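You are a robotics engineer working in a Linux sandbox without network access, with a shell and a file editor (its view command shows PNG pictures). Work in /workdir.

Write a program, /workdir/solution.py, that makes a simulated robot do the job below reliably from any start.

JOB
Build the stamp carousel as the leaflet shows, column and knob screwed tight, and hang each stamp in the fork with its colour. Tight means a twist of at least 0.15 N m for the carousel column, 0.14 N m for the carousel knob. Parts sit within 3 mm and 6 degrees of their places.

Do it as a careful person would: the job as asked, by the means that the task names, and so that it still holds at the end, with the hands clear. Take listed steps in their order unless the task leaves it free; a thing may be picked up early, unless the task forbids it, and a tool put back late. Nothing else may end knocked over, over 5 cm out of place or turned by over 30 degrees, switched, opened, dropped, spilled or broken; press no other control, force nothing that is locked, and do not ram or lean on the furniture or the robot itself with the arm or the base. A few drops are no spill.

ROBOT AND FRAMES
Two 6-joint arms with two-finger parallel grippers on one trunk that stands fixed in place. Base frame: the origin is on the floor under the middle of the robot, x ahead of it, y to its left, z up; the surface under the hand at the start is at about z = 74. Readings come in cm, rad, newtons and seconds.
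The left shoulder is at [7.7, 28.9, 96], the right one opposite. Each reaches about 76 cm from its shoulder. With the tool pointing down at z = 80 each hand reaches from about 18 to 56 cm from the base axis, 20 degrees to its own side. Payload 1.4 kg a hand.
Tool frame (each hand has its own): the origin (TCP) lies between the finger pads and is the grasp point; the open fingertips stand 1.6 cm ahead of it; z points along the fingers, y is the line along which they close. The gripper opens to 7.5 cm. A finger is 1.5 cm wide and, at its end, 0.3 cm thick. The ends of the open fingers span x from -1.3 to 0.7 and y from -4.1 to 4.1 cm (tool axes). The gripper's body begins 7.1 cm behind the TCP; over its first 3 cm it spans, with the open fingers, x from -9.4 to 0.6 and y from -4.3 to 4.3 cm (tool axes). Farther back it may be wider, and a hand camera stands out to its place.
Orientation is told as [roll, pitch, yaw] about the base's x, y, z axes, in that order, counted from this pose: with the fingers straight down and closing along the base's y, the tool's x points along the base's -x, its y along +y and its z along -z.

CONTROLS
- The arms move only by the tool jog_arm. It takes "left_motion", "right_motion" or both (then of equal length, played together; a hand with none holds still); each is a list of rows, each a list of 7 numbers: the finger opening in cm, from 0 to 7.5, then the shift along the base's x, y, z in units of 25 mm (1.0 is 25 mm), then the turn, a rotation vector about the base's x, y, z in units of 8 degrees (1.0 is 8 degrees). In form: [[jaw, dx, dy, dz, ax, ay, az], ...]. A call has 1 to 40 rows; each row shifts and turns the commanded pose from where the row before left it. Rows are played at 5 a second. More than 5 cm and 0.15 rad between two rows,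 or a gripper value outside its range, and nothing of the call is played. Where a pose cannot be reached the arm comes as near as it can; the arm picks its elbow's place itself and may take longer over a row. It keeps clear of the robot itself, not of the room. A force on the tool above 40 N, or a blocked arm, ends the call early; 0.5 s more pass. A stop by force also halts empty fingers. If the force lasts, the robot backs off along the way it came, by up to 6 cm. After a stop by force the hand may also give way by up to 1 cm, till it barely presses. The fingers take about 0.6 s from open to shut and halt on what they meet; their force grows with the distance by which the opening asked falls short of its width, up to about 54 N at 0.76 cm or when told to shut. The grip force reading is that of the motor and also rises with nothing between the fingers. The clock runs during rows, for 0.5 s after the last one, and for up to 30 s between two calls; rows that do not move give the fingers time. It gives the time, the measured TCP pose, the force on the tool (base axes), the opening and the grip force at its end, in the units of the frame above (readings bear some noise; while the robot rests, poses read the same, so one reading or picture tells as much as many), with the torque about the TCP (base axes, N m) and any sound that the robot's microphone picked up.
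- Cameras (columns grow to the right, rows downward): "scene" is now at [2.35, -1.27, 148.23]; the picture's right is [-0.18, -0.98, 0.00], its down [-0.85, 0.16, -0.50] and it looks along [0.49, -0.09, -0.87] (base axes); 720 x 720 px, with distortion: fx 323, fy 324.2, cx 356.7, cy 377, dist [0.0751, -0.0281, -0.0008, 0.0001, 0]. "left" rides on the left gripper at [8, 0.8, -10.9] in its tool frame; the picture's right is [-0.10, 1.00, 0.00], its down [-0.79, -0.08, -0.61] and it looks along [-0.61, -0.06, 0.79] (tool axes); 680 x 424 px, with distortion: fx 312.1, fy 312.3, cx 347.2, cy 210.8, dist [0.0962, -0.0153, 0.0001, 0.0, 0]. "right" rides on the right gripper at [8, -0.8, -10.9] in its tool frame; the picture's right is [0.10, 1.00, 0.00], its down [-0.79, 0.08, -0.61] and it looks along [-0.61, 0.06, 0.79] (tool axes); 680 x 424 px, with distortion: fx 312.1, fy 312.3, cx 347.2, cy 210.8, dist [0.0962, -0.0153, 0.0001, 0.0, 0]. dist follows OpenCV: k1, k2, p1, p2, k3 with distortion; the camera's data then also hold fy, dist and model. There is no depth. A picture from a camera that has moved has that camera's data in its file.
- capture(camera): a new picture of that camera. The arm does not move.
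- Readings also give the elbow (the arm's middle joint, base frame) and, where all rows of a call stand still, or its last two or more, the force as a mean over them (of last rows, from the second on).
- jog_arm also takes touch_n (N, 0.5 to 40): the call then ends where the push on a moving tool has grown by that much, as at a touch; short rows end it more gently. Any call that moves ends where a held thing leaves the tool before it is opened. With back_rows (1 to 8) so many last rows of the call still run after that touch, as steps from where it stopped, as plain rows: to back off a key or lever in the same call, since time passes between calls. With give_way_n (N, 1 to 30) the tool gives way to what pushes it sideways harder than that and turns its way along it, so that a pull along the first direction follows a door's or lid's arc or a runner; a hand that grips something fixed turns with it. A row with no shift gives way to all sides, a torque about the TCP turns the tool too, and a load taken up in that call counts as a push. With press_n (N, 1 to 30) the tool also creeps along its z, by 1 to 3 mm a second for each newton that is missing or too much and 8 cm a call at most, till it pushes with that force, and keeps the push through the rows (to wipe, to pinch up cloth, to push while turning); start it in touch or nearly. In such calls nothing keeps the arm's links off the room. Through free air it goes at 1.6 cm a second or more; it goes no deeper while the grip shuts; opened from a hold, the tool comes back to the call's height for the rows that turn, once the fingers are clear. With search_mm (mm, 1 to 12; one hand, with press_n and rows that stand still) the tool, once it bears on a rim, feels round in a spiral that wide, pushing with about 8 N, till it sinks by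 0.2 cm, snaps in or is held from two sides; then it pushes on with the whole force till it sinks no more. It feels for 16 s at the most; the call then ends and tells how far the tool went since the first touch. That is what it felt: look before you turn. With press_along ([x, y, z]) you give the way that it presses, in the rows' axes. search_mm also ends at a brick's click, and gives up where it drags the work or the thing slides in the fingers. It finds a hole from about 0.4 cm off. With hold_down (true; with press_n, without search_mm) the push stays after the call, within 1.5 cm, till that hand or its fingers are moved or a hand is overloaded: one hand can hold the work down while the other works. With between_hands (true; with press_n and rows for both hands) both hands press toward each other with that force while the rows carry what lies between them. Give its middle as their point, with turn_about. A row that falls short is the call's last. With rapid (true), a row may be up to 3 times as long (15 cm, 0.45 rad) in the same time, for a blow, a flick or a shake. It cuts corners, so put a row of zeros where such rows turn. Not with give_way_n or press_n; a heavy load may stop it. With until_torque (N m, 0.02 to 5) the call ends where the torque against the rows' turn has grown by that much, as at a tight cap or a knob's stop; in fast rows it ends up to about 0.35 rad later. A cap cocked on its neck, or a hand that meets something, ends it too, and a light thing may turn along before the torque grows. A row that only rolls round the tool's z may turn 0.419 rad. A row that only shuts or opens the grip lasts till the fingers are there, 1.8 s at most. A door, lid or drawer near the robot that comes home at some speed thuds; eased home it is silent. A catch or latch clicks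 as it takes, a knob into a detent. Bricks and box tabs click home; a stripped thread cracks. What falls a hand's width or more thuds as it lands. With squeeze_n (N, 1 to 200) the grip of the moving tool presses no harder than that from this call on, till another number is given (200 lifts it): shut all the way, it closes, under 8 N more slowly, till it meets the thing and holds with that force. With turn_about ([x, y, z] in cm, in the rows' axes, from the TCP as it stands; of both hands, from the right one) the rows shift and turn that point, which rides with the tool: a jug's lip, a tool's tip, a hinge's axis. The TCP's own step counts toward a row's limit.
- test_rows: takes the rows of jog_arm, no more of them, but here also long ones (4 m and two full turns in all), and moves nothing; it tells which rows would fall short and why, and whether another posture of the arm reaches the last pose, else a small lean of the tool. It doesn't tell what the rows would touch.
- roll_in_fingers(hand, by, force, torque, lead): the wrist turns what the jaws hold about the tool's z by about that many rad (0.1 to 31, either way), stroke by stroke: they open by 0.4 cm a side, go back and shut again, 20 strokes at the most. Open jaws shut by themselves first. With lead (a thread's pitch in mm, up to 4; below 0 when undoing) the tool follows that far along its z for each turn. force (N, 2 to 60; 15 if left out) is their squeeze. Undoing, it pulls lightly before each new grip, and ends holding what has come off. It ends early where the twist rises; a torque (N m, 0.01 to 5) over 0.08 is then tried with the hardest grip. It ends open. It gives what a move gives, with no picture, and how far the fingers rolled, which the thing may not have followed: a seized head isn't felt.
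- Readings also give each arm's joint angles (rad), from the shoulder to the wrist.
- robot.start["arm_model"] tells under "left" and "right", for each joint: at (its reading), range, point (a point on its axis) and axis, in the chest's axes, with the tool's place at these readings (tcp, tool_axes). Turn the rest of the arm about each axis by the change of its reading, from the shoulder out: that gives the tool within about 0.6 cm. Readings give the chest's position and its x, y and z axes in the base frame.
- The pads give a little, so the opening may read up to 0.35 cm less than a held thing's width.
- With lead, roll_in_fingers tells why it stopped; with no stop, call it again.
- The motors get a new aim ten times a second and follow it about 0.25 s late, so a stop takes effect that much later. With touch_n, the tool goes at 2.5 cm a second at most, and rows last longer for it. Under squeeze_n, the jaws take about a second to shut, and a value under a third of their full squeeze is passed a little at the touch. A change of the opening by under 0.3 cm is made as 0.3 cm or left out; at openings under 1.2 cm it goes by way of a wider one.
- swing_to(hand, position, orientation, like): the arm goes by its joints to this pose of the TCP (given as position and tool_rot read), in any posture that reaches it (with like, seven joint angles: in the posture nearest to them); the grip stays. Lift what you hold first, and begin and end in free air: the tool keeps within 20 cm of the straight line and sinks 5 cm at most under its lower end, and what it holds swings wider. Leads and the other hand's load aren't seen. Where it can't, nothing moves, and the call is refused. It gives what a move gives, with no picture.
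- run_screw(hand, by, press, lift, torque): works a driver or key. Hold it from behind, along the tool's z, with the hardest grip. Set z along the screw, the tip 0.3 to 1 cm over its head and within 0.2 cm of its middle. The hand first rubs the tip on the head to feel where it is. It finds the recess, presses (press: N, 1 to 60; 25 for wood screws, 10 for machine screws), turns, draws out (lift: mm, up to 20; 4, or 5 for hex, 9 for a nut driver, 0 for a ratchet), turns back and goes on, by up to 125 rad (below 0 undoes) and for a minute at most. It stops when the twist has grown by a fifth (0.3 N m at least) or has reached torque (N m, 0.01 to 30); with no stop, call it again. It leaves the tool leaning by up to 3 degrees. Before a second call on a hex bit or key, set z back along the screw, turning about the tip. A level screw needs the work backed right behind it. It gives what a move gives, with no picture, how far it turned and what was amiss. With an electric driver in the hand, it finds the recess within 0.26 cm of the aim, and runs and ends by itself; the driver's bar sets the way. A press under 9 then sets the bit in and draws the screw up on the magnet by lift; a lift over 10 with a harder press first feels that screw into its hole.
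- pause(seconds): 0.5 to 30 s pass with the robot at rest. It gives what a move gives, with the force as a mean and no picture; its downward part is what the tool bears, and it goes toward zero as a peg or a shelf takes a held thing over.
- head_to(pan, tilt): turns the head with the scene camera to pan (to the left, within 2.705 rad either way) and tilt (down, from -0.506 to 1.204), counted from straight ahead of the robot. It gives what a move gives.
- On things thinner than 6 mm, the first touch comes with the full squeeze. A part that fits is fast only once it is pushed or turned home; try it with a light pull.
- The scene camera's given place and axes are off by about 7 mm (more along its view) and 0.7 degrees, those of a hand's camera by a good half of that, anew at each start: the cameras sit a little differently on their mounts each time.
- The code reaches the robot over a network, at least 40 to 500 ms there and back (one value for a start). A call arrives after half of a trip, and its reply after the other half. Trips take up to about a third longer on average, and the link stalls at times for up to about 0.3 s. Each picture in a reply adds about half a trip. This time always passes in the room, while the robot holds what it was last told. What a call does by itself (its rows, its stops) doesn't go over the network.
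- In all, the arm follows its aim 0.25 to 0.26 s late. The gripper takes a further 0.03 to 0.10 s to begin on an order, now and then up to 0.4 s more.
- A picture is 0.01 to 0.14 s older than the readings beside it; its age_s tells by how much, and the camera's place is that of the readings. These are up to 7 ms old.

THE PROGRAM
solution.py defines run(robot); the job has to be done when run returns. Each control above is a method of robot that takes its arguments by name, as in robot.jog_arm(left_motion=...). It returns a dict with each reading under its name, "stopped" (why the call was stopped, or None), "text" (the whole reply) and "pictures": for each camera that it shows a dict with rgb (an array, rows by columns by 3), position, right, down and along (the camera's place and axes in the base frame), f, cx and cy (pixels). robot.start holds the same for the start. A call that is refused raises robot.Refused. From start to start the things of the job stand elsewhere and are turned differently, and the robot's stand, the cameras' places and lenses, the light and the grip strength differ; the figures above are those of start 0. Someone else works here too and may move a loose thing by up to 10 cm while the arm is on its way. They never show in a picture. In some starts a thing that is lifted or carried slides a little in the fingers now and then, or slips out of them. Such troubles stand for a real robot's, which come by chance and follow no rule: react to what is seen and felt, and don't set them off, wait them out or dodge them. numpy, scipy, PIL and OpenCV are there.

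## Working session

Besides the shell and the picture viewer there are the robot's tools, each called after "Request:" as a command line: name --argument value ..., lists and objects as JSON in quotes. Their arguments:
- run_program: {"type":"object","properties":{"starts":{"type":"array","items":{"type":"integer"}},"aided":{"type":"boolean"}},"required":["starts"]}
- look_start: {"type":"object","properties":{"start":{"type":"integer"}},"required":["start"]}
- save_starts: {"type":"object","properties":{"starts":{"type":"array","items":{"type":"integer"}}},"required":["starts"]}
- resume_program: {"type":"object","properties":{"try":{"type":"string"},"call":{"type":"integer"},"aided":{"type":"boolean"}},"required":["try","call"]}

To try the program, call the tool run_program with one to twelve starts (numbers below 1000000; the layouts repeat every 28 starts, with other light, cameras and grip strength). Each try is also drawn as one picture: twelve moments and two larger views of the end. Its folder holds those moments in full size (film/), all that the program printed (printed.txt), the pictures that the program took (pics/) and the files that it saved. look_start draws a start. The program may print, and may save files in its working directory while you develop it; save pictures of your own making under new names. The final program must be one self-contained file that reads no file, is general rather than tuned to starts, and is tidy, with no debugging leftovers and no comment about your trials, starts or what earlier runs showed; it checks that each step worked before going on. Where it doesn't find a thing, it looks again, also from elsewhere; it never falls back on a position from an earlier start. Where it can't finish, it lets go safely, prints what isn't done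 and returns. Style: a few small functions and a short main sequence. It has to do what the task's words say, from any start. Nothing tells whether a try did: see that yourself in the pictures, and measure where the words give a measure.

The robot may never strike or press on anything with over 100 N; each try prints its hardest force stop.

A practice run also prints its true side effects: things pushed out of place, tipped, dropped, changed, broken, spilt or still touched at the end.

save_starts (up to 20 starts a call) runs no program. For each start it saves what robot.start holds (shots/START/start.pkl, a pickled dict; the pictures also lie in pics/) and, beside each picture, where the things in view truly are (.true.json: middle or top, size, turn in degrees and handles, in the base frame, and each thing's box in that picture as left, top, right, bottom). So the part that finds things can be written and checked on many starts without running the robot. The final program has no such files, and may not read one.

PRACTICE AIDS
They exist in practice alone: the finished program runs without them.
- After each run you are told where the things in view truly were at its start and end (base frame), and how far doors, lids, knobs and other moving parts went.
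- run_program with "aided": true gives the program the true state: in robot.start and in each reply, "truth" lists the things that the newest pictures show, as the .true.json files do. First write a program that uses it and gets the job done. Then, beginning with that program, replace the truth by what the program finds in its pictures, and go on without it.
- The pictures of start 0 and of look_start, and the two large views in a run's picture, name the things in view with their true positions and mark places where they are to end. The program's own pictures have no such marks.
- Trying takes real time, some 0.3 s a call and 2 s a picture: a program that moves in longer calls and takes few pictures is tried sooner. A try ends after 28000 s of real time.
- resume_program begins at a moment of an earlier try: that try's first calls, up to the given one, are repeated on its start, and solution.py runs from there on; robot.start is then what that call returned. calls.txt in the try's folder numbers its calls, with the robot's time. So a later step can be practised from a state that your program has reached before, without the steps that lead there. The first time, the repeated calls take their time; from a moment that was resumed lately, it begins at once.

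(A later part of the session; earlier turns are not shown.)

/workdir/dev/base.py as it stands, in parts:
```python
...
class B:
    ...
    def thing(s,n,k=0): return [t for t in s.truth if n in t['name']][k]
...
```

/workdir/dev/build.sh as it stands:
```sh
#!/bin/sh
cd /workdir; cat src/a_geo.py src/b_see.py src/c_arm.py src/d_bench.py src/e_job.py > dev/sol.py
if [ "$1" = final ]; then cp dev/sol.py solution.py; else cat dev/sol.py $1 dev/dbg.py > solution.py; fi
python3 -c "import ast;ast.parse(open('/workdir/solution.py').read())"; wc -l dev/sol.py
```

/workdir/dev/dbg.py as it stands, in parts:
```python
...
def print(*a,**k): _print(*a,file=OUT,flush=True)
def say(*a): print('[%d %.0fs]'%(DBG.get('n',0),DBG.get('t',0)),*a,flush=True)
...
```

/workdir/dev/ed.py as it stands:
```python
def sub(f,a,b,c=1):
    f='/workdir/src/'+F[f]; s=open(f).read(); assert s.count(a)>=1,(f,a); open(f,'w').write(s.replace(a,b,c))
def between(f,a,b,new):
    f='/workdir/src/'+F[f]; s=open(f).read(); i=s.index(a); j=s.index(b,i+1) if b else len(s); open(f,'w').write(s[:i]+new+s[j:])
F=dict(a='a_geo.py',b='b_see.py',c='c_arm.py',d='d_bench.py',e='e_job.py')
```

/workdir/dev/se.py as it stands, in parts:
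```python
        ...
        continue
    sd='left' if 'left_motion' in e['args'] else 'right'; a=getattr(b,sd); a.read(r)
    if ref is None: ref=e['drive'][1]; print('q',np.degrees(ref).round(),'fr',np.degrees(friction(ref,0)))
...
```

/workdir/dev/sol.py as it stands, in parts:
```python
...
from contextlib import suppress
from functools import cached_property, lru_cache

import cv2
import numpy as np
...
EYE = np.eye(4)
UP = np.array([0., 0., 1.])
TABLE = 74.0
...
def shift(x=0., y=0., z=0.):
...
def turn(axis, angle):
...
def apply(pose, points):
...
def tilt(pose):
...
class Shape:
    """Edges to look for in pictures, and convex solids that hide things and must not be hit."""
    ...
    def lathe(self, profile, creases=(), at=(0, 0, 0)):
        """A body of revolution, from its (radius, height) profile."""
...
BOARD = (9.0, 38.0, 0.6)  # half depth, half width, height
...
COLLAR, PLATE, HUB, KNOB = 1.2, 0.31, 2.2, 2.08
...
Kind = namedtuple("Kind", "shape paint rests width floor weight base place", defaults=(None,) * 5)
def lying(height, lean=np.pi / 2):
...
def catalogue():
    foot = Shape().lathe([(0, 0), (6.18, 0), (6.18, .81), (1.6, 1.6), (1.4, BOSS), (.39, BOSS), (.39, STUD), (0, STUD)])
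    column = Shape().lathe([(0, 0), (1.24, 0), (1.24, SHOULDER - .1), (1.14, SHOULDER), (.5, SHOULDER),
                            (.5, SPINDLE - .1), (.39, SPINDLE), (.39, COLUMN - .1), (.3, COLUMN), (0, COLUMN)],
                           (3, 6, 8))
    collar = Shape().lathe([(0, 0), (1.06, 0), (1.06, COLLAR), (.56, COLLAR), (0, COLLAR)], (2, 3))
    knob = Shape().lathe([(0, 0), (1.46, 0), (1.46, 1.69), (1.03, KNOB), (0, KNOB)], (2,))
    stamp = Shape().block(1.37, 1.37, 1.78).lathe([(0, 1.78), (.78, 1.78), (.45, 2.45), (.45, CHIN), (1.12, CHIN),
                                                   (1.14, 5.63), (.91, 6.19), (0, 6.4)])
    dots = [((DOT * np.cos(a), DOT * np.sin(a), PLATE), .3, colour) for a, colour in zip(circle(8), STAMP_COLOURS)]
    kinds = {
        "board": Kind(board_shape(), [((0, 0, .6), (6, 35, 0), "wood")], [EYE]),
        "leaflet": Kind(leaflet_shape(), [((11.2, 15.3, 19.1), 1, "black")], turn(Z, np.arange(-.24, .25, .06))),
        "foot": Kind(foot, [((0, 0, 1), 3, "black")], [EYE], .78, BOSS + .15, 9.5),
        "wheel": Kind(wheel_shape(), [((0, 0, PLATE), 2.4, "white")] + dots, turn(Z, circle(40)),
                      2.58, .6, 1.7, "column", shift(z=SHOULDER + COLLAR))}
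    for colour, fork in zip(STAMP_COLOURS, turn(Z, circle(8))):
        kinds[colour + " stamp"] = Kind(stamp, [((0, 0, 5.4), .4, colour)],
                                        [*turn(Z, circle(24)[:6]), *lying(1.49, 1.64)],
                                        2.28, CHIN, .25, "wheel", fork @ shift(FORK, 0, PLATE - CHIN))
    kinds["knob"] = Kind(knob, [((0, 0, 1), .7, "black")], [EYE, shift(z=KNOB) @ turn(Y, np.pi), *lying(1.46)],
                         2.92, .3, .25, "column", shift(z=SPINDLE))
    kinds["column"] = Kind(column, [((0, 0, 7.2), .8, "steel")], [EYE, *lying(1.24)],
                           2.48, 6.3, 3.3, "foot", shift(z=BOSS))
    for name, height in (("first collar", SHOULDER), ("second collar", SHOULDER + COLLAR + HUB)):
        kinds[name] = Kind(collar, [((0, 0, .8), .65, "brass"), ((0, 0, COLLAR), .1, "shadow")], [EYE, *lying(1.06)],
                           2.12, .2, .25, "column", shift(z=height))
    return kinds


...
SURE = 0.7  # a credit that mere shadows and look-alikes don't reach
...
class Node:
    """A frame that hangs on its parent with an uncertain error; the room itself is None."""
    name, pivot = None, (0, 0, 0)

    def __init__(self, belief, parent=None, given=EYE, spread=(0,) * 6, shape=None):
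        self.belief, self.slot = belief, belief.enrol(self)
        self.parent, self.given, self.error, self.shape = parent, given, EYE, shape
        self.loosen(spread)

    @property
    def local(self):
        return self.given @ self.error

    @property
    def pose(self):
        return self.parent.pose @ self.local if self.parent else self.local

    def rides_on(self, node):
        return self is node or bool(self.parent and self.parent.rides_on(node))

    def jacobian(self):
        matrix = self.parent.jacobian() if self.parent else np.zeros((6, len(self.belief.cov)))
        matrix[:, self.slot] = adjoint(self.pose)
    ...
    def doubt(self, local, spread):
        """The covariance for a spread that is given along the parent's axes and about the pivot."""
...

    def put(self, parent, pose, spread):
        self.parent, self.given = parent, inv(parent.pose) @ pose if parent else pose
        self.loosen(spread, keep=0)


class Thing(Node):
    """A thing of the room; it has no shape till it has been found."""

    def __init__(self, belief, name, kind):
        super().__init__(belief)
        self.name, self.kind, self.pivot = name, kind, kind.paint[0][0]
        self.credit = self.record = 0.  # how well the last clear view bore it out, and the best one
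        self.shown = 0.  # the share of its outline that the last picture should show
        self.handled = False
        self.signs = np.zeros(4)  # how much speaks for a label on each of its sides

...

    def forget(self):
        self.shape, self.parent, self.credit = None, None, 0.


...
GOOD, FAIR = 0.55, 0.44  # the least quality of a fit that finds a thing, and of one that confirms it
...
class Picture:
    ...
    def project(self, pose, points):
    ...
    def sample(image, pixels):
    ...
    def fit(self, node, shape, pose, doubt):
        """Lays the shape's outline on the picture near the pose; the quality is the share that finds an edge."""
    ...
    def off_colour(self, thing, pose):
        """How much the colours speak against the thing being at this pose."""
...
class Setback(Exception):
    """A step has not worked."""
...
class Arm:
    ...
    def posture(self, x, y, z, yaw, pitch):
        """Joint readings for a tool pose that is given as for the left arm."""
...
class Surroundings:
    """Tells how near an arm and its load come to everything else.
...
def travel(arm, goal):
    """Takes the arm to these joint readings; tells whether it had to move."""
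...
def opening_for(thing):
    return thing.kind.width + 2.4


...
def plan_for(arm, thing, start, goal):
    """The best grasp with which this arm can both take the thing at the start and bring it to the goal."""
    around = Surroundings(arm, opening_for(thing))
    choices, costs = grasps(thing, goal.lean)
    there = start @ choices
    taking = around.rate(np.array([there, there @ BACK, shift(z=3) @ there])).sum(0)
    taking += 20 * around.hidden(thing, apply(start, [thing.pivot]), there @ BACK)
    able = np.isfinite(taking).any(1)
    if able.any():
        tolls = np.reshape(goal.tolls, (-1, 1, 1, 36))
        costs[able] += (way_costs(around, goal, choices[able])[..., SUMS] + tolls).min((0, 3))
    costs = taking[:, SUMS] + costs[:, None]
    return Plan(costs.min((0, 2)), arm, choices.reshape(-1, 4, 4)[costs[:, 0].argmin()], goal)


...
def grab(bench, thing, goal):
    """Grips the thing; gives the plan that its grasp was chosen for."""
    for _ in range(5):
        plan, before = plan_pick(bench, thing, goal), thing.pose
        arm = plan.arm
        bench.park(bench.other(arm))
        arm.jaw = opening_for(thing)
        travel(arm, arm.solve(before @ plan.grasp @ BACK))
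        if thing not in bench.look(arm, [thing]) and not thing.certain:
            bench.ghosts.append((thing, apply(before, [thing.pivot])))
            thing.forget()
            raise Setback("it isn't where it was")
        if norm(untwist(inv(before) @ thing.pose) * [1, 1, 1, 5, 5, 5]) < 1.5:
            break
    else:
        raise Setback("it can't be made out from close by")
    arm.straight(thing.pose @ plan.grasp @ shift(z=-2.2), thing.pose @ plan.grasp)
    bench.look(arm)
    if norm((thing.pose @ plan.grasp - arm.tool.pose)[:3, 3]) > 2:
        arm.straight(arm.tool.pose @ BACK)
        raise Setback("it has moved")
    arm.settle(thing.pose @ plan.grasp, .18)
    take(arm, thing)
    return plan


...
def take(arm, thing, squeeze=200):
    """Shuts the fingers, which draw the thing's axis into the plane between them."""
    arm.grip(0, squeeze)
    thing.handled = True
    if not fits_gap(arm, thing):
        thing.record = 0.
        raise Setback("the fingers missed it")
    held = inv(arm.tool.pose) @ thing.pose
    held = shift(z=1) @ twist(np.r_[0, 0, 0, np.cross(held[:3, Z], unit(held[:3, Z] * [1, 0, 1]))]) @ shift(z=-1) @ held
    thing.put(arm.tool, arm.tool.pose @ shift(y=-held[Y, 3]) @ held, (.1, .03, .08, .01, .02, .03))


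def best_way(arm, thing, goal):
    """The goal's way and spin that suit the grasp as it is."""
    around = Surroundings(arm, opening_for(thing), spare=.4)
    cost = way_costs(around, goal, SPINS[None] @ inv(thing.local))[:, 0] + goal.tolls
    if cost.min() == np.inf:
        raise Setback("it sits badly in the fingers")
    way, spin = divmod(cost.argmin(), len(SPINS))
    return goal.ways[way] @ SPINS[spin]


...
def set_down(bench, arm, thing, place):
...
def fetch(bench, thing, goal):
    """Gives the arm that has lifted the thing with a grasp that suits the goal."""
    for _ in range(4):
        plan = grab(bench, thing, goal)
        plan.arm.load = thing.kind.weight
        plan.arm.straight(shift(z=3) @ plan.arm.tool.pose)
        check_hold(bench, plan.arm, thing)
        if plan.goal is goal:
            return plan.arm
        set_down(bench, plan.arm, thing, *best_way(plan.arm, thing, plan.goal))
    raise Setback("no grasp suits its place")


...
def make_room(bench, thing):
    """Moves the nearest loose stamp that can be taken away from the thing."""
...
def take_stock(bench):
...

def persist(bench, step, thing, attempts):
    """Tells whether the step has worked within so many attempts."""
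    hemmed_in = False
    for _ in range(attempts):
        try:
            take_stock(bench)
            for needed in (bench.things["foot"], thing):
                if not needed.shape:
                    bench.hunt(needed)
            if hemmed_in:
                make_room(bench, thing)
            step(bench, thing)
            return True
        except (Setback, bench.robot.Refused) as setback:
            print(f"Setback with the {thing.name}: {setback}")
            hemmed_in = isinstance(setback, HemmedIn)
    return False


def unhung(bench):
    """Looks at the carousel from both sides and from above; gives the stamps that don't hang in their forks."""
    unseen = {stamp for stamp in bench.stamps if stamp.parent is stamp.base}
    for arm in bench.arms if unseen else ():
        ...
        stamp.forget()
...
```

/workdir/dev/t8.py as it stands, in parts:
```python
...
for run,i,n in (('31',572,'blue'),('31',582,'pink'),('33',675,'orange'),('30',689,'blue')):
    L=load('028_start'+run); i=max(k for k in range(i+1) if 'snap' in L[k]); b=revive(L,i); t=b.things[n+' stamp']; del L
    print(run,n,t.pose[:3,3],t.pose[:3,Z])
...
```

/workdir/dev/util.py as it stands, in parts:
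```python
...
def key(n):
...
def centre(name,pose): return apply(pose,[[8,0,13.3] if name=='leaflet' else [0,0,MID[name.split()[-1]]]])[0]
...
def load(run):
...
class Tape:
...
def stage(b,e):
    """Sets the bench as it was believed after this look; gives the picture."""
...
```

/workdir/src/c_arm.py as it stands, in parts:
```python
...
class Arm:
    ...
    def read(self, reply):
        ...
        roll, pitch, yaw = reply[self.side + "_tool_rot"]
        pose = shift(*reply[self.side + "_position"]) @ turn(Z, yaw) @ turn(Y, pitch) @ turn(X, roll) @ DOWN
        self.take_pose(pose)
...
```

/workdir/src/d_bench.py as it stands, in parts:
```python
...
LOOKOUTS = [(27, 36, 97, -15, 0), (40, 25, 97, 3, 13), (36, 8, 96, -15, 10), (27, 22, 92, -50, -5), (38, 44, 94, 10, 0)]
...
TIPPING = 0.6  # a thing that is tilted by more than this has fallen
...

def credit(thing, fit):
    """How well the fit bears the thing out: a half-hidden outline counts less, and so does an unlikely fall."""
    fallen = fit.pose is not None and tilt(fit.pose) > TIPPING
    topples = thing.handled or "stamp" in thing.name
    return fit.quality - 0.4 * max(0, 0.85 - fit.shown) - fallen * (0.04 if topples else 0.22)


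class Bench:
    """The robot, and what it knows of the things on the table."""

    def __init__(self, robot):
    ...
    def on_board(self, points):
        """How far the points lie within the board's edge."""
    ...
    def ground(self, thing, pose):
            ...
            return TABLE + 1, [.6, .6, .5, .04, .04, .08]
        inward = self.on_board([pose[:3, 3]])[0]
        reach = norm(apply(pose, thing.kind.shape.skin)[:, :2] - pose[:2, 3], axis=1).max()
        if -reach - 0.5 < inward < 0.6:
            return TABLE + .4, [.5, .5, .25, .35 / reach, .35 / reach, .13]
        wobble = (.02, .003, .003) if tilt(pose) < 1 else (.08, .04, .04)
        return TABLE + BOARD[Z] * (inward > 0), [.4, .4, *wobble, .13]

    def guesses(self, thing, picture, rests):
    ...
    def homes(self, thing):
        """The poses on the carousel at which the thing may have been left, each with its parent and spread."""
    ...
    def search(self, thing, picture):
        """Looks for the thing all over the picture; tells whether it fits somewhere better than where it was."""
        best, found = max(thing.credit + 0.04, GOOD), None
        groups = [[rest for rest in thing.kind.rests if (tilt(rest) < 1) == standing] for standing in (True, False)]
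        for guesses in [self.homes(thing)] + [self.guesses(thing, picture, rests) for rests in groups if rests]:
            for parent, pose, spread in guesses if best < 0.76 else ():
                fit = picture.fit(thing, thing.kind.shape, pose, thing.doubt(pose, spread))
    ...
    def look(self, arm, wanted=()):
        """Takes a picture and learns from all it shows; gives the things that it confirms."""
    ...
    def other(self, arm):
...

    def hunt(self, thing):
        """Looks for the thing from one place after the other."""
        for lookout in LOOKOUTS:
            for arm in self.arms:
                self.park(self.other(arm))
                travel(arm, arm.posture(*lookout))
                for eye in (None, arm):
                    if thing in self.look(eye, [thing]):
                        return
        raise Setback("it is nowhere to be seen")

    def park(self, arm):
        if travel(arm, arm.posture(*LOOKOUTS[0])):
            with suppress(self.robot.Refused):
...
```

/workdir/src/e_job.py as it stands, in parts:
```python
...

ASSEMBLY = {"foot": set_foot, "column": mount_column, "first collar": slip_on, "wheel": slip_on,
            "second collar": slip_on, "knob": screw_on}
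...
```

```bash
cd /workdir/dev && cp -r ../src ../src_028 && cat > /tmp/e4.py <<'EOF'
from ed import *
sub('a','''knob = Shape().lathe([(0, 0), (1.46, 0), (1.46, 1.69), (1.03, KNOB), (0, KNOB)], (2,))''','''knob = Shape().lathe([(0, 0), (.42, 0), (1.46, 0), (1.46, 1.69), (1.03, KNOB), (0, KNOB)], (1, 3))''')
sub('a','''Kind(knob, [((0, 0, 1), .7, "black")], [EYE, shift(z=KNOB) @ turn(Y, np.pi), *lying(1.46)],
''','''Kind(knob, [((0, 0, 1), .7, "black"), ((0, 0, KNOB), .15, "black")],
                         [EYE, shift(z=KNOB) @ turn(Y, np.pi), *lying(1.46)],
''')
sub('b','''        self.handled = False
''','''        self.left_at = None  # where the fingers last had it
        self.cramped = False  # whether it has to be taken with less room than usual
''')
sub('b','''    @property
    def certain(self):''','''    @property
    def handled(self):
        return self.left_at is not None

    @property
    def certain(self):''')
sub('b','''    def forget(self):
        self.shape, self.parent, self.credit = None, None, 0.
''','''    def put(self, parent, pose, spread):
        if self.held:
            self.left_at = pose
        super().put(parent, pose, spread)

    def forget(self):
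        self.put(None, self.pose, np.zeros(6))
        self.shape, self.credit = None, 0.
''')
sub('e','    thing.handled = True\n','    thing.left_at = thing.pose\n')
between('d','def credit(thing, fit):','class Bench','''def credit(thing, fit):
    """How well the fit bears the thing out: a half-hidden outline counts less, and so does an unlikely pose."""
    if fit.pose is None:
        return 0.
    fallen = (tilt(fit.pose) > TIPPING) * (0.04 if thing.handled or "stamp" in thing.name else 0.22)
    astray = min(0.15, 0.005 * norm((fit.pose - thing.left_at)[:2, 3])) if thing.handled else 0
    return fit.quality - 0.4 * max(0, 0.85 - fit.shown) - fallen - astray


''')
sub('d','''        inward = self.on_board([pose[:3, 3]])[0]
        reach = norm(apply(pose, thing.kind.shape.skin)[:, :2] - pose[:2, 3], axis=1).max()
        if -reach - 0.5 < inward < 0.6:
            return TABLE + .4, [.5, .5, .25, .35 / reach, .35 / reach, .13]
        wobble = (.02, .003, .003) if tilt(pose) < 1 else (.08, .04, .04)
        return TABLE + BOARD[Z] * (inward > 0), [.4, .4, *wobble, .13]
''','''        skin, standing = thing.kind.shape.skin, not 1 < tilt(pose) < 2
        ends = self.on_board(apply(pose, [0 * UP, skin[:, Z].max() * UP]))
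        reach = norm(skin[:, :2], axis=1).max()
        if ends.min() < 0.6 and ends.max() > -reach - 0.5:  # it may lean on the board's edge
            slant = .35 / reach if standing else .08
            return TABLE + .4, [.5, .5, .25, slant, slant, .13]
        wobble = (.02, .003, .003) if standing else (.08, .04, .04)
        return TABLE + BOARD[Z] * (ends[0] > 0), [.4, .4, *wobble, .13]
''')
sub('d','''        groups = [[rest for rest in thing.kind.rests if (tilt(rest) < 1) == standing] for standing in (True, False)]
        for guesses in [self.homes(thing)] + [self.guesses(thing, picture, rests) for rests in groups if rests]:
''','''        anywhere = [self.guesses(thing, picture, list(rests)) for _, rests in groupby(thing.kind.rests, tilt)]
        nearby = [(None, thing.pose, ROUGH)] * 3 if thing.shape and thing.handled and thing.credit < FAIR else []
        for guesses in (self.homes(thing), *anywhere, nearby):
''')
sub('a','from functools import cached_property, lru_cache\n','from functools import cached_property, lru_cache\nfrom itertools import groupby\n')
sub('d','''

def credit(''','''ROUGH = (.7, .7, .25, .08, .08, .13)  # and of one that has fallen and hasn't been seen well


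def credit(''')
between('d','    def hunt(self, thing):','    def park(','''    def hunt(self, thing):
        """Looks for the thing from one place after the other, till a hand's camera bears it out."""
        for lookout in LOOKOUTS:
            for arm in sorted(self.arms, key=lambda arm: -arm.sign * thing.pose[Y, 3]):
                self.park(self.other(arm))
                if travel(arm, arm.posture(*lookout)):
                    self.look(None, [thing])
                if thing in self.look(arm, [thing]) and thing.credit > SURE:
                    return
        if not thing.shape:
            raise Setback("it is nowhere to be seen")

''')
sub('e','''    return thing.kind.width + 2.4
''','''    return thing.kind.width + (1.2 if thing.cramped else 2.4)
''')
sub('e','''    around = Surroundings(arm, opening_for(thing))
    choices''','''    around = Surroundings(arm, opening_for(thing), .4 if thing.cramped else 1.)
    choices''')
sub('e','''    around = Surroundings(arm, opening_for(thing), spare=.4)''','''    around = Surroundings(arm, opening_for(thing), .15 if thing.cramped else .4)''')
sub('e','''        if plan.goal is goal:
            return plan.arm
        set_down(bench, plan.arm, thing, *best_way(plan.arm, thing, plan.goal))
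''','''        if plan.goal is goal:
            thing.cramped = False
            return plan.arm
        set_down(bench, plan.arm, thing, *best_way(plan.arm, thing, plan.goal))
''')
sub('e','''    bench.look(arm, [thing])


def fetch''','''    thing.cramped = False
    bench.look(arm, [thing])


def fetch''')
between('e','def persist(','def unhung(','''def persist(bench, step, thing, attempts):
    """Tells whether the step has worked within so many attempts."""
    for attempt in range(attempts):
        try:
            take_stock(bench)
            if not bench.things["foot"].shape:
                bench.hunt(bench.things["foot"])
            if not thing.shape or attempt and not thing.parent:
                bench.hunt(thing)
            if thing.cramped:
                make_room(bench, thing)
            step(bench, thing)
            return True
        except (Setback, bench.robot.Refused) as setback:
            print(f"Setback with the {thing.name}: {setback}")
            thing.cramped = isinstance(setback, HemmedIn) and not thing.parent
    return False


''')
EOF
PYTHONPATH=. python3 /tmp/e4.py && ./build.sh && python3 lint.py; grep -n -B3 -A3 "^ROUGH" ../src/d_bench.py; cat t7.py; sed -n '66,90p' util.py
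```

```text
1758 dev/sol.py
long []
4-BALANCED = (0, 4, 1, 5, 2, 6, 3, 7)  # the forks in opposite pairs, so that the wheel stays level
5-TIPPING = 0.6  # a thing that is tilted by more than this has fallen
6-LOOSE = (.2, .2, .5, .04, .04, .1)  # the spread of a part that has been left on its base unfinished
7:ROUGH = (.7, .7, .25, .08, .08, .13)  # and of one that has fallen and hasn't been seen well
8-
9-
10-def credit(thing, fit):
from util import *
L=load('026_start8'); b=Bench(Tape(L)); Bench.track=lambda *a:0
for i in (280,282,285,287,291,292,294,318,320):
    pic=stage(b,L[i]); t=b.things['second collar']; t.forget(); t.handled=True
    for o in b.things.values(): o.credit=.85*(o is not t)
    t0=time.time(); r=b.search(t,pic); print(i,r,'%.2f'%t.credit,centre('collar',t.pose),np.degrees(tilt(t.pose)).round(),'%.1fs'%(time.time()-t0))
    for n,t in b.things.items():
        t.shape=t.kind.shape if n in E['things'] else None; t.parent=None; t.error=EYE
        if t.shape: t.given=E['things'][n][0]
    for a in b.arms:
        P,tool,gap=E['arms'][a.side]
        for l,p in zip(a.links,P): l.parent=None; l.given=p
        a.tool.parent=None; a.tool.given=tool; a.tool.shape=hand_shape(round(gap,1))
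    c=e['args']['camera']; cam={'left':b.left.camera,'right':b.right.camera,'scene':b.head}[c]; cam.given=inv(cam.parent.pose)@E['cam'] if cam.parent else E['cam']
    return Picture(dec(e['reply'])['pictures'][c],cam)
```

```bash
cd /workdir/dev && cat > t7.py <<'EOF'
# t7.py old|new runs...: search for dropped things in the looks after each drop
import sys,re
if sys.argv[1]=='old':
    import types; m=types.ModuleType('sol'); sys.modules['sol']=m
    exec(''.join(open('/workdir/src_028/'+f).read() for f in 'a_geo.py b_see.py c_arm.py d_bench.py e_job.py'.split()),m.__dict__)
from util import *
Bench.track=lambda *a:0
for run in sys.argv[2:]:
    L=load('028_start'+run); b=Bench(Tape(L))
    for i,n in re.findall(r'\[(\d+) \d+s\] ! (?:screw_on|slip_on|hang) (\w+) LET GO',open(f'../runs/028_start{run}/say.txt').read()):
        i=int(i); name={'c1':'first collar','c2':'second collar'}.get(n,n if n in b.things else n+' stamp'); t=b.things[name]
        sd='left' if 'left_motion' in L[i]['args'] else 'right'; at=shift(*L[i]['reply'][sd+'_position']); out=[]
        for j in [j for j in range(i,len(L)) if 'est' in L[j]][:2]:
            pic=stage(b,L[j]); t.forget()
            if sys.argv[1]=='old': t.handled=True
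            else: t.left_at=at
            for o in b.things.values(): o.credit=.85*(o is not t)
            r=b.search(t,pic); c=[x for x in L[j]['reply']['truth'] if key(x['name'])==key(name.replace('stamp','handled'))]
            s=L[j]['args']['camera'][0]+':'
            if r and c:
                x=min(c,key=lambda x:norm(centre(name,t.pose)-x['centre'])); e=norm(centre(name,t.pose)-x['centre']); dt=np.degrees(tilt(t.pose))-x['tilt']
                if 'collar' in name: dt=(dt+90)%180-90
                s+='%.2f'%t.credit+('' if e<2.2 and abs(dt)<12 else '(BAD %.0f/%.0f)'%(e,dt))
            else: s+='ghost%.2f'%t.credit if r else 'none' if c else 'hid'
            out.append(s.replace('0.','.'))
        print(run,n,*out,end=' | ',flush=True)
    print()
EOF
R="28 29 30 31 32 33 34 35 37 38 43 24"; (timeout 550 python3 t7.py old $R > /tmp/o.txt 2>&1 &); timeout 550 python3 t7.py new $R; sleep 3; echo OLD; cat /tmp/o.txt
```

```text
28 c2 s:.83 r:.80 | 28 knob s:.92 r:.69 | 28 orange s:.88 r:.93(BAD 2/0) | 28 yellow s:.68 l:.59 | 28 purple s:.72(BAD 2/-1) r:.78(BAD 2/-1) | 
29 knob s:.87(BAD 1/-180) r:.57 | 
30 c2 s:.78(BAD 1/-51) s:.85 | 30 knob s:.86 r:.81 | 30 yellow s:.84 r:none | 30 purple s:.57(BAD 6/-94) r:.72 | 
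31 c2 s:.90(BAD 2/89) r:.89 | 31 knob s:.90 r:.81 | 31 blue s:.84 r:.69 | 31 purple s:.84 r:none | 31 pink s:none r:none | 
32 c1 s:.81(BAD 2/-89) r:.86 | 32 c2 s:.86 r:.78 | 32 knob s:none r:none | 
33 column s:.93 r:.60 | 33 c1 s:.84 r:.80 | 33 knob s:none s:none | 33 teal s:.86 l:.82 | 33 orange s:.74 l:.74 | 33 pink s:.66 r:.78 | 
34 wheel s:.94 l:none | 34 c2 s:none s:none | 34 knob s:.85 r:.86 | 34 yellow s:.78 l:.89 | 34 purple s:.82 r:.78 | 34 green s:.78 l:.82 | 
35 column s:.63 l:none | 35 c2 s:.73 r:.78 | 35 knob s:.83(BAD 1/-90) r:.79 | 35 yellow s:.84 l:.66 | 35 green s:.70 l:.80 | 35 pink s:none s:none | 
37 column s:.57 r:none | 
38 c2 s:.81 r:.81 | 38 knob s:.83(BAD 1/-87) r:none | 38 teal s:.81 l:.79 | 38 yellow s:.79 r:none | 38 pink s:.89 r:.96 | 
43 wheel s:.94 l:none | 43 knob s:none s:none | 
24 c1 s:.97 r:.85 | 24 c2 s:.97 r:.80 | 24 knob s:.96(BAD 1/42) r:.77 | 24 red s:.77 l:.78 | 24 teal s:.69 l:.73 | 24 orange s:.68 r:.66 | 
OLD
28 c2 s:.84 r:.82 | 28 knob s:.93 r:.78(BAD 2/179) | 28 orange s:.89 r:.95(BAD 2/0) | 28 yellow s:.69 l:.58 | 28 purple s:.75 r:.82 | 
29 knob s:.88(BAD 1/-180) r:.57(BAD 1/-180) | 
30 c2 s:.77(BAD 1/-52) s:.76(BAD 1/-51) | 30 knob s:.86 r:.85 | 30 yellow s:.85 r:none | 30 purple s:.69 r:.83 | 
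31 c2 s:.94(BAD 2/89) r:.89 | 31 knob s:.91 r:.82 | 31 blue s:.85 r:.70 | 31 purple s:.85 r:none | 31 pink s:.60 r:.62 | 
32 c1 s:.79(BAD 2/-87) r:.88 | 32 c2 s:.86 r:.78 | 32 knob s:.55(BAD 20/-143) r:none | 
33 column s:.93 r:.61 | 33 c1 s:.86 r:.80 | 33 knob s:.55(BAD 2/93) s:none | 33 teal s:.87 l:.77 | 33 orange s:.80 l:.78 | 33 pink s:.66 r:.78 | 
34 wheel s:.95 l:none | 34 c2 s:none s:none | 34 knob s:.85 r:.88 | 34 yellow s:.81 l:.90 | 34 purple s:.84 r:.79 | 34 green s:.77 l:.85 | 
35 column s:.67(BAD 64/-1) l:none | 35 c2 s:.75 r:.79 | 35 knob s:.85(BAD 1/-90) r:.96 | 35 yellow s:.89 l:.68 | 35 green s:.71 l:.81 | 35 pink s:none s:none | 
37 column s:.60 r:none | 
38 c2 s:.82 r:.83 | 38 knob s:.84(BAD 1/-87) r:none | 38 teal s:.82 l:.82 | 38 yellow s:.74 r:none | 38 pink s:.89 r:.96 | 
43 wheel s:.95 l:none | 43 knob s:.68(BAD 25/90) s:.70(BAD 25/90) | 
24 c1 s:.99 r:.88 | 24 c2 s:.96 r:.84 | 24 knob s:.92(BAD 1/35) r:.77 | 24 red s:.79 l:.79 | 24 teal s:.70 l:.76 | 24 orange s:.71 r:.67 | 
```

```bash
cd /workdir/dev && cat > /tmp/e5.py <<'EOF'
from ed import *
sub('d','''min(0.15, 0.005 * norm((fit.pose - thing.left_at)[:2, 3])) if''','''np.clip(0.01 * (norm((fit.pose - thing.left_at)[:2, 3]) - 12), 0, 0.15) if''')
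EOF
PYTHONPATH=. python3 /tmp/e5.py && ./build.sh && python3 lint.py
cat > t10.py <<'EOF'
from util import *
Bench.track=lambda *a:0
for run,j,name in (('37',62,'column'),('37',67,'column'),('37',60,'column'),('35',76,'column'),('38',314,'knob'),('38',316,'knob'),('32',378,'knob'),('29',304,'knob'),('29',323,'knob'),('29',321,'knob')):
    L=load('028_start'+run); b=Bench(Tape(L)); t=b.things[name]; out=[]
    for k in range(3):
        pic=stage(b,L[j]); t.left_at=t.pose
        for o in b.things.values(): o.credit=.85*(o is not t); o.record=0
        f=pic.fit(t,t.shape,t.pose,t.doubt(t.pose,(.1,.1,.1,.01,.01,.01)))
        r=b.search(t,pic); c=[x for e in L[j:j+12] for x in e['reply'].get('truth',[]) if key(x['name'])==name][:1]
        out.append('%.2f>%d %.2f %s t%d'%(f.quality,r,t.credit,(centre(name,t.pose)-c[0]['centre']).round(1) if c else '',np.degrees(tilt(t.pose))))
    print(run,j,name,c and c[0]['tilt'],*out,sep=' | ',flush=True)
EOF
(python3 t7.py new 30 31 35 37 43 > /tmp/o.txt &) ; python3 t10.py; sleep 20; cat /tmp/o.txt
```

```text
1758 dev/sol.py
long []
37 | 62 | column | 96 | 0.20>0 0.00 [0.3 0.9 0.5] t89 | 0.20>0 0.00 [0.3 0.9 0.5] t89 | 0.22>0 0.00 [0.3 0.9 0.5] t89
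37 | 67 | column | 96 | 0.17>0 0.00 [0.3 0.9 0.5] t89 | 0.19>0 0.00 [0.3 0.9 0.5] t89 | 0.23>0 0.00 [0.3 0.9 0.5] t89
37 | 60 | column | 96 | 0.53>1 0.61 [0.6 0.6 0.5] t89 | 0.53>1 0.60 [0.9 0.5 0.1] t87 | 0.53>1 0.59 [0.8 0.5 0.2] t89
35 | 76 | column | 90 | 0.60>1 0.63 [0.1 1.  0. ] t89 | 0.61>1 0.61 [0.1 1.  0.1] t88 | 0.57>1 0.59 [0.1 1.  0.1] t88
38 | 314 | knob | 87 | 0.22>1 0.55 [ 0.6  1.2 -0.2] t11 | 0.23>1 0.61 [ 0.6  1.3 -0.2] t11 | 0.24>1 0.63 [ 0.6  1.2 -0.2] t13
38 | 316 | knob | 87 | 0.23>0 0.00 [ 0.4  0.3 -0.5] t0 | 0.23>0 0.00 [ 0.4  0.3 -0.5] t0 | 0.23>0 0.00 [ 0.4  0.3 -0.5] t0
32 | 378 | knob | 143 | 0.29>0 0.00 [-1.1 -0.8 -0.4] t0 | 0.30>0 0.00 [-1.1 -0.8 -0.4] t0 | 0.29>0 0.00 [-1.1 -0.8 -0.4] t0
29 | 304 | knob | 180 | 0.57>1 0.62 [-0.3  1.5  0. ] t2 | 0.60>1 0.61 [-0.3  1.4  0. ] t2 | 0.56>1 0.64 [-0.3  1.4  0. ] t2
29 | 323 | knob | 180 | 0.67>1 0.82 [-0.6  1.2 -0. ] t179 | 0.69>1 0.85 [-0.6  1.2 -0. ] t179 | 0.67>1 0.85 [-0.6  1.2 -0. ] t179
29 | 321 | knob | 180 | 0.72>1 0.74 [-0.7  1.2 -0. ] t179 | 0.71>1 0.77 [-0.7  1.2 -0. ] t179 | 0.72>1 0.76 [-0.7  1.2 -0. ] t179
30 c2 s:.77(BAD 1/-51) s:.76(BAD 1/-52) | 30 knob s:.86 r:.82 | 30 yellow s:.85 r:none | 30 purple s:.64(BAD 6/-94) r:.74 | 
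31 c2 s:.91(BAD 2/89) r:.88 | 31 knob s:.91 r:.82 | 31 blue s:.85 r:.70 | 31 purple s:.84 r:none | 31 pink s:none r:none | 
35 column s:.66 l:none | 35 c2 s:.75 r:.79 | 35 knob s:.85(BAD 1/-90) r:.82 | 35 yellow s:.87 l:.69 | 35 green s:.70 l:.82 | 35 pink s:none s:none | 
37 column s:.62 r:none | 
43 wheel s:.94 l:none | 43 knob s:none s:none | 
```

```bash
cd /workdir/dev && cat > /tmp/e6.py <<'EOF'
from ed import *
sub('d','''        nearby = [(None, thing.pose, ROUGH)] * 3 if thing.shape and thing.handled and thing.credit < FAIR else []
''','')
sub('d',', *anywhere, nearby)',', *anywhere)')
sub('d','''ROUGH = (.7, .7, .25, .08, .08, .13)  # and of one that has fallen and hasn't been seen well
''','')
EOF
PYTHONPATH=. python3 /tmp/e6.py && ./build.sh
cat > t10.py <<'EOF'
from util import *
Bench.track=lambda *a:0
old=Picture.fit
def fit(s,node,shape,pose,doubt):
    f=old(s,node,shape,pose,doubt)
    if f.pose is not None and norm(centre(name,pose)-c['centre'])<8: print('    guess',(centre(name,pose)-c['centre']).round(1),pose[:3,Z].round(2),'-> %.2f/%.1f'%(f.quality,f.shown),(centre(name,f.pose)-c['centre']).round(1),f.pose[:3,Z].round(2))
    return f
Picture.fit=fit
for run,j,name in (('37',60,'column'),('37',62,'column'),('30',654,'purple stamp'),('31',541,'pink stamp'),('38',314,'knob')):
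    L=load('028_start'+run); b=Bench(Tape(L)); t=b.things[name]; j=[k for k in range(j,j+20) if 'est' in L[k]][0]
    c=[x for e in L[j:j+12] for x in e['reply'].get('truth',[]) if key(x['name'])==name][0]
    print(run,j,{k:v for k,v in c.items() if k in('name','centre','tilt','yaw','axis')})
    pic=stage(b,L[j]); t.forget(); t.left_at=shift(*c['centre'])
    for o in b.things.values(): o.credit=.85*(o is not t); o.record=0
    b.search(t,pic)
EOF
python3 t10.py
```

```text
1756 dev/sol.pyTraceback (most recent call last):
  File "/workdir/dev/t10.py", line 10, in <module>
    L=load('028_start'+run); b=Bench(Tape(L)); t=b.things[name]; j=[k for k in range(j,j+20) if 'est' in L[k]][0]
                                                                                                         ~^^^
IndexError: list index out of range
```

```bash
cd /workdir/dev && sed -i 's/range(j,j+20)/range(j,len(L))/' t10.py && python3 t10.py
```

```text
37 60 {'name': 'carousel column', 'centre': [38.7, -18.6, 75.3], 'yaw': -30.0, 'tilt': 96}
    guess [ 1.6 -0.7  0.3] [-0.87 -0.5   0.  ] -> 0.63/1.0 [0.8 0.5 0.1] [-0.74 -0.68  0.02]
    guess [1.4 0.2 0.3] [0.87 0.5  0.  ] -> 0.53/1.0 [0.8 0.7 0.2] [0.82 0.57 0.02]
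    guess [ 1.3 -0.1  0.3] [-0.71 -0.71  0.  ] -> 0.66/1.0 [0.8 0.5 0.2] [-0.73 -0.68  0.01]
    guess [5.2 4.3 0.3] [0.71 0.71 0.  ] -> 0.46/1.0 [4.2 4.5 0.2] [ 0.77  0.64 -0.06]
    guess [5.3 4.3 0.3] [0.5  0.87 0.  ] -> 0.46/1.0 [4.2 4.5 0.1] [ 0.77  0.64 -0.05]
    guess [5.1 4.4 0.3] [0.87 0.5  0.  ] -> 0.47/1.0 [4.2 4.5 0.2] [ 0.78  0.62 -0.07]
    guess [5.5 4.1 0.3] [0.71 0.71 0.  ] -> 0.43/1.0 [4.6 4.9 0.2] [0.72 0.69 0.07]
    guess [5.8 4.  0.3] [0.5  0.87 0.  ] -> 0.37/1.0 [5.7 4.1 0.3] [0.56 0.83 0.01]
    guess [2.9 1.4 0.3] [0.87 0.5  0.  ] -> 0.48/1.0 [1.8 1.7 0.2] [ 0.88  0.45 -0.14]
37 62 {'name': 'carousel column', 'centre': [38.7, -18.6, 75.3], 'yaw': -30.0, 'tilt': 96}
    guess [-1.2 -1.8 -0.1] [ 0.5  -0.87  0.  ] -> 0.18/1.0 [-0.2 -1.6  0. ] [ 0.37 -0.93 -0.01]
    guess [-1.2 -2.6  0.3] [-0.87 -0.5   0.  ] -> 0.37/1.0 [-1.2 -1.9  0.5] [-0.68 -0.69  0.24]
    guess [-0.9 -1.8 -0.1] [-0.26 -0.97  0.  ] -> 0.13/1.0 [-1.3 -1.3 -0.1] [-0.14 -0.99  0.02]
30 660 {'name': 'purple handled stamp', 'centre': [40.2, -18.3, 75.3], 'yaw': -92.0, 'tilt': 94}
    guess [-4.8  1.5  1.9] [0. 0. 1.] -> 0.91/0.3 [-5.   3.2  1.9] [-0. -0.  1.]
    guess [-4.8  1.5  1.9] [0. 0. 1.] -> 0.45/0.5 [-5.   2.   1.9] [-0. -0.  1.]
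    guess [-5.1  1.5  1.9] [0. 0. 1.] -> 0.91/0.2 [-5.1  3.1  1.9] [0. 0. 1.]
    guess [-5.3  1.5  1.9] [0. 0. 1.] -> 0.81/0.3 [-5.1  3.   1.9] [0. 0. 1.]
    guess [-5.3  1.5  1.9] [0. 0. 1.] -> 0.44/0.4 [-5.1  2.   1.9] [-0. -0.  1.]
    guess [-5.3  1.5  1.9] [0. 0. 1.] -> 0.53/0.5 [-5.1  2.   1.9] [-0. -0.  1.]
    guess [-0.9  0.5 -0. ] [-1.    0.   -0.07] -> 0.72/0.8 [-0.8  0.8  0. ] [-1.    0.05 -0.08]
    guess [-1.3  1.8 -0. ] [-0.71 -0.71 -0.07] -> 0.63/0.3 [-1.9  2.4 -0. ] [-0.59 -0.81 -0.07]
    guess [-0.9  1.  -0. ] [-0.96 -0.26 -0.07] -> 0.72/0.8 [-0.8  0.8  0. ] [-0.99  0.04 -0.09]
31 547 {'name': 'pink handled stamp', 'centre': [61.6, -9.9, 75.3], 'yaw': -7.0, 'tilt': 94}
    guess [-3.8 -0.1  2.5] [0. 0. 1.] -> 0.30/1.0 [-4.2  0.2  2.5] [-0. -0.  1.]
    guess [-3.8 -0.1  2.5] [0. 0. 1.] -> 0.31/1.0 [-4.3  0.2  2.5] [ 0. -0.  1.]
    guess [-3.8 -0.1  2.5] [0. 0. 1.] -> 0.21/1.0 [-2.6  0.   2.5] [-0. -0.  1.]
    guess [1.2 3.4 1.9] [0. 0. 1.] -> 0.36/0.9 [0.6 3.3 1.9] [ 0. -0.  1.]
    guess [0.6 2.9 2.3] [0. 0. 1.] -> 0.46/0.9 [0.3 3.3 2.3] [ 0.16 -0.09  0.98]
    guess [1.2 3.4 1.9] [0. 0. 1.] -> 0.36/1.0 [0.5 3.3 1.9] [ 0. -0.  1.]
    guess [1.7 3.4 1.9] [0. 0. 1.] -> 0.30/1.0 [0.7 3.3 1.9] [ 0. -0.  1.]
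    guess [1.7 3.6 1.9] [0. 0. 1.] -> 0.41/1.0 [0.6 3.6 1.9] [0. 0. 1.]
    guess [1.7 3.4 1.9] [0. 0. 1.] -> 0.37/1.0 [0.6 3.4 1.9] [ 0. -0.  1.]
    guess [-0.4  1.4  0.4] [-0.   -1.   -0.07] -> 0.65/0.8 [-0.3  1.5  0.3] [-0.1  -0.99 -0.06]
    guess [-0.1  1.3  0.4] [-0.26 -0.96 -0.07] -> 0.77/0.3 [1.2 1.  0.7] [-0.28 -0.95 -0.1 ]
    guess [0.9 1.1 0.4] [-0.5  -0.86 -0.07] -> 0.58/0.3 [0.7 1.1 0.3] [-0.61 -0.78 -0.09]
38 314 {'name': 'carousel knob', 'centre': [67.0, -30.7, 75.5], 'yaw': -122.0, 'tilt': 87}
```

```bash
cd /workdir/dev && cat > t11.py <<'EOF'
from util import *
for run in '8 21 22 23 25 26 27 39 40 41 42'.split():
    L=load('027_start'+run); b=Bench(Tape(L)); t=b.things['knob']; v=[]
    J=[j for j,e in enumerate(L) if 'est' in e and any(f[0]=='knob' for f in e['est']['fits'])]
    for j in J[::3]:
        pic=stage(b,L[j]); v.append(pic.off_colour(t,t.pose))
    print(run,len(v),np.sort(v)[-5:],flush=True)
EOF
(python3 det2.py > /tmp/o.txt 2>&1 &); python3 t11.py; sleep 45; grep -v '^ *$' /tmp/o.txt | cut -c1-150
```

```text
8 54 [0.09 0.13 0.19 0.19 0.25]
21 44 [0.09 0.1  0.12 0.15 0.28]
22 39 [0.1  0.17 0.18 0.19 0.2 ]
23 46 [0.1  0.13 0.13 0.14 0.15]
25 48 [0.11 0.17 0.18 0.2  0.22]
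26 52 [0.1  0.11 0.11 0.12 0.13]
27 45 [0.11 0.11 0.11 0.14 0.22]
39 41 [0.11 0.13 0.16 0.18 0.2 ]
40 44 [0.11 0.14 0.15 0.18 0.26]
41 46 [0.09 0.1  0.13 0.14 0.21]
42 40 [0.1  0.16 0.18 0.22 0.23]
```

```bash
cd /workdir/dev && cat > t11.py <<'EOF'
from util import *
for run in '027_start8 027_start21 027_start22 027_start25 027_start40 027_start42 028_start29'.split():
    L=load(run); b=Bench(Tape(L)); t=b.things['knob']; v=[]; k=t.kind
    J=[j for j,e in enumerate(L) if 'est' in e and any(f[0]=='knob' for f in e['est']['fits']) and (j>300 or run<'028')]
    for j in J[::4]:
        pic=stage(b,L[j]); r=[]
        for p in k.paint: t.kind=k._replace(paint=[p]); r.append(pic.off_colour(t,t.pose))
        v.append((*r,L[j]['args']['camera']=='scene',(pic.sample(pic.rgb,pic.project(t.pose,[[0,0,KNOB]])[None])[0,0]/pic.white).mean()))
    v=np.array(v); print(run,len(v),'body',np.percentile(v[:,0],[50,90,100]),'top',np.percentile(v[:,1],[50,90,100]),'level',np.percentile(v[:,3],[0,10,50,90,100]),flush=True)
EOF
python3 t11.py; grep -v '^ *$' /tmp/o.txt | cut -c1-150
```

```text
027_start8 41 body [0.   0.19 0.25] top [0.   0.   0.29] level [0.11 0.22 0.4  0.71 0.99]
027_start21 33 body [0.   0.07 0.2 ] top [0.   0.18 0.35] level [0.04 0.08 0.37 0.63 0.81]
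027_start22 29 body [0.   0.06 0.13] top [0.   0.09 0.31] level [0.09 0.12 0.37 0.57 0.99]
027_start25 36 body [0.   0.07 0.16] top [0.   0.   0.27] level [0.19 0.22 0.38 0.43 0.96]
027_start40 33 body [0.   0.15 0.18] top [0.   0.   0.26] level [0.15 0.21 0.37 0.46 0.94]
027_start42 30 body [0.   0.02 0.09] top [0.   0.13 0.2 ] level [0.09 0.11 0.41 0.66 0.82]
028_start29 26 body [0.01 0.09 0.15] top [0.   0.38 0.46] level [-0.01  0.01  0.2   0.28  0.93]
```

```bash
sleep 60; grep -v '^ *$' /tmp/o.txt | cut -c1-150; pgrep -fa det2
```

```text
1 0 12.2s 15 teal:MISS orange:0.1/1/34 purple:0.1/0/-19 knob:0.3/20/0 
1 7 0.6s 9  
2 0 11.9s 16 second:0.6/61/0 
2 7 1.7s 10 second:0.1/30/0 
3 0 12.1s 16  
3 7 1.3s 9  
4 0 11.1s 16 knob:0.3/19/0 
4 7 2.6s 10  
5 0 11.8s 16 orange:0.0/0/-11 knob:0.2/12/0 
5 7 2.1s 9  
10 0 12.1s 16  
10 7 1.2s 11  
16 0 11.1s 16 knob:0.2/37/0 
16 7 0.4s 10  
20 0 12.3s 15 blue:MISS green:0.1/1/39 knob:0.8/37/0 
20 7 0.8s 10  
```

```bash
cd /workdir/dev && ./build.sh && python3 lint.py && timeout 200 python3 fake.py 019_start8; grep -c "LET GO" ../solution.py
```

```text
1756 dev/sol.py
long []
start8 [33. -6.] 56s |foot L20 stop |colu |foot |colu R0 R0 |firs R23 |whee L25 |seco R14 |knob R29 stop R0 R0 |red  L4 |teal L35 |oran R14 |blue R28 stop R14 |yell L29 |purp R14 |gree L30 |pink R14
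0
```

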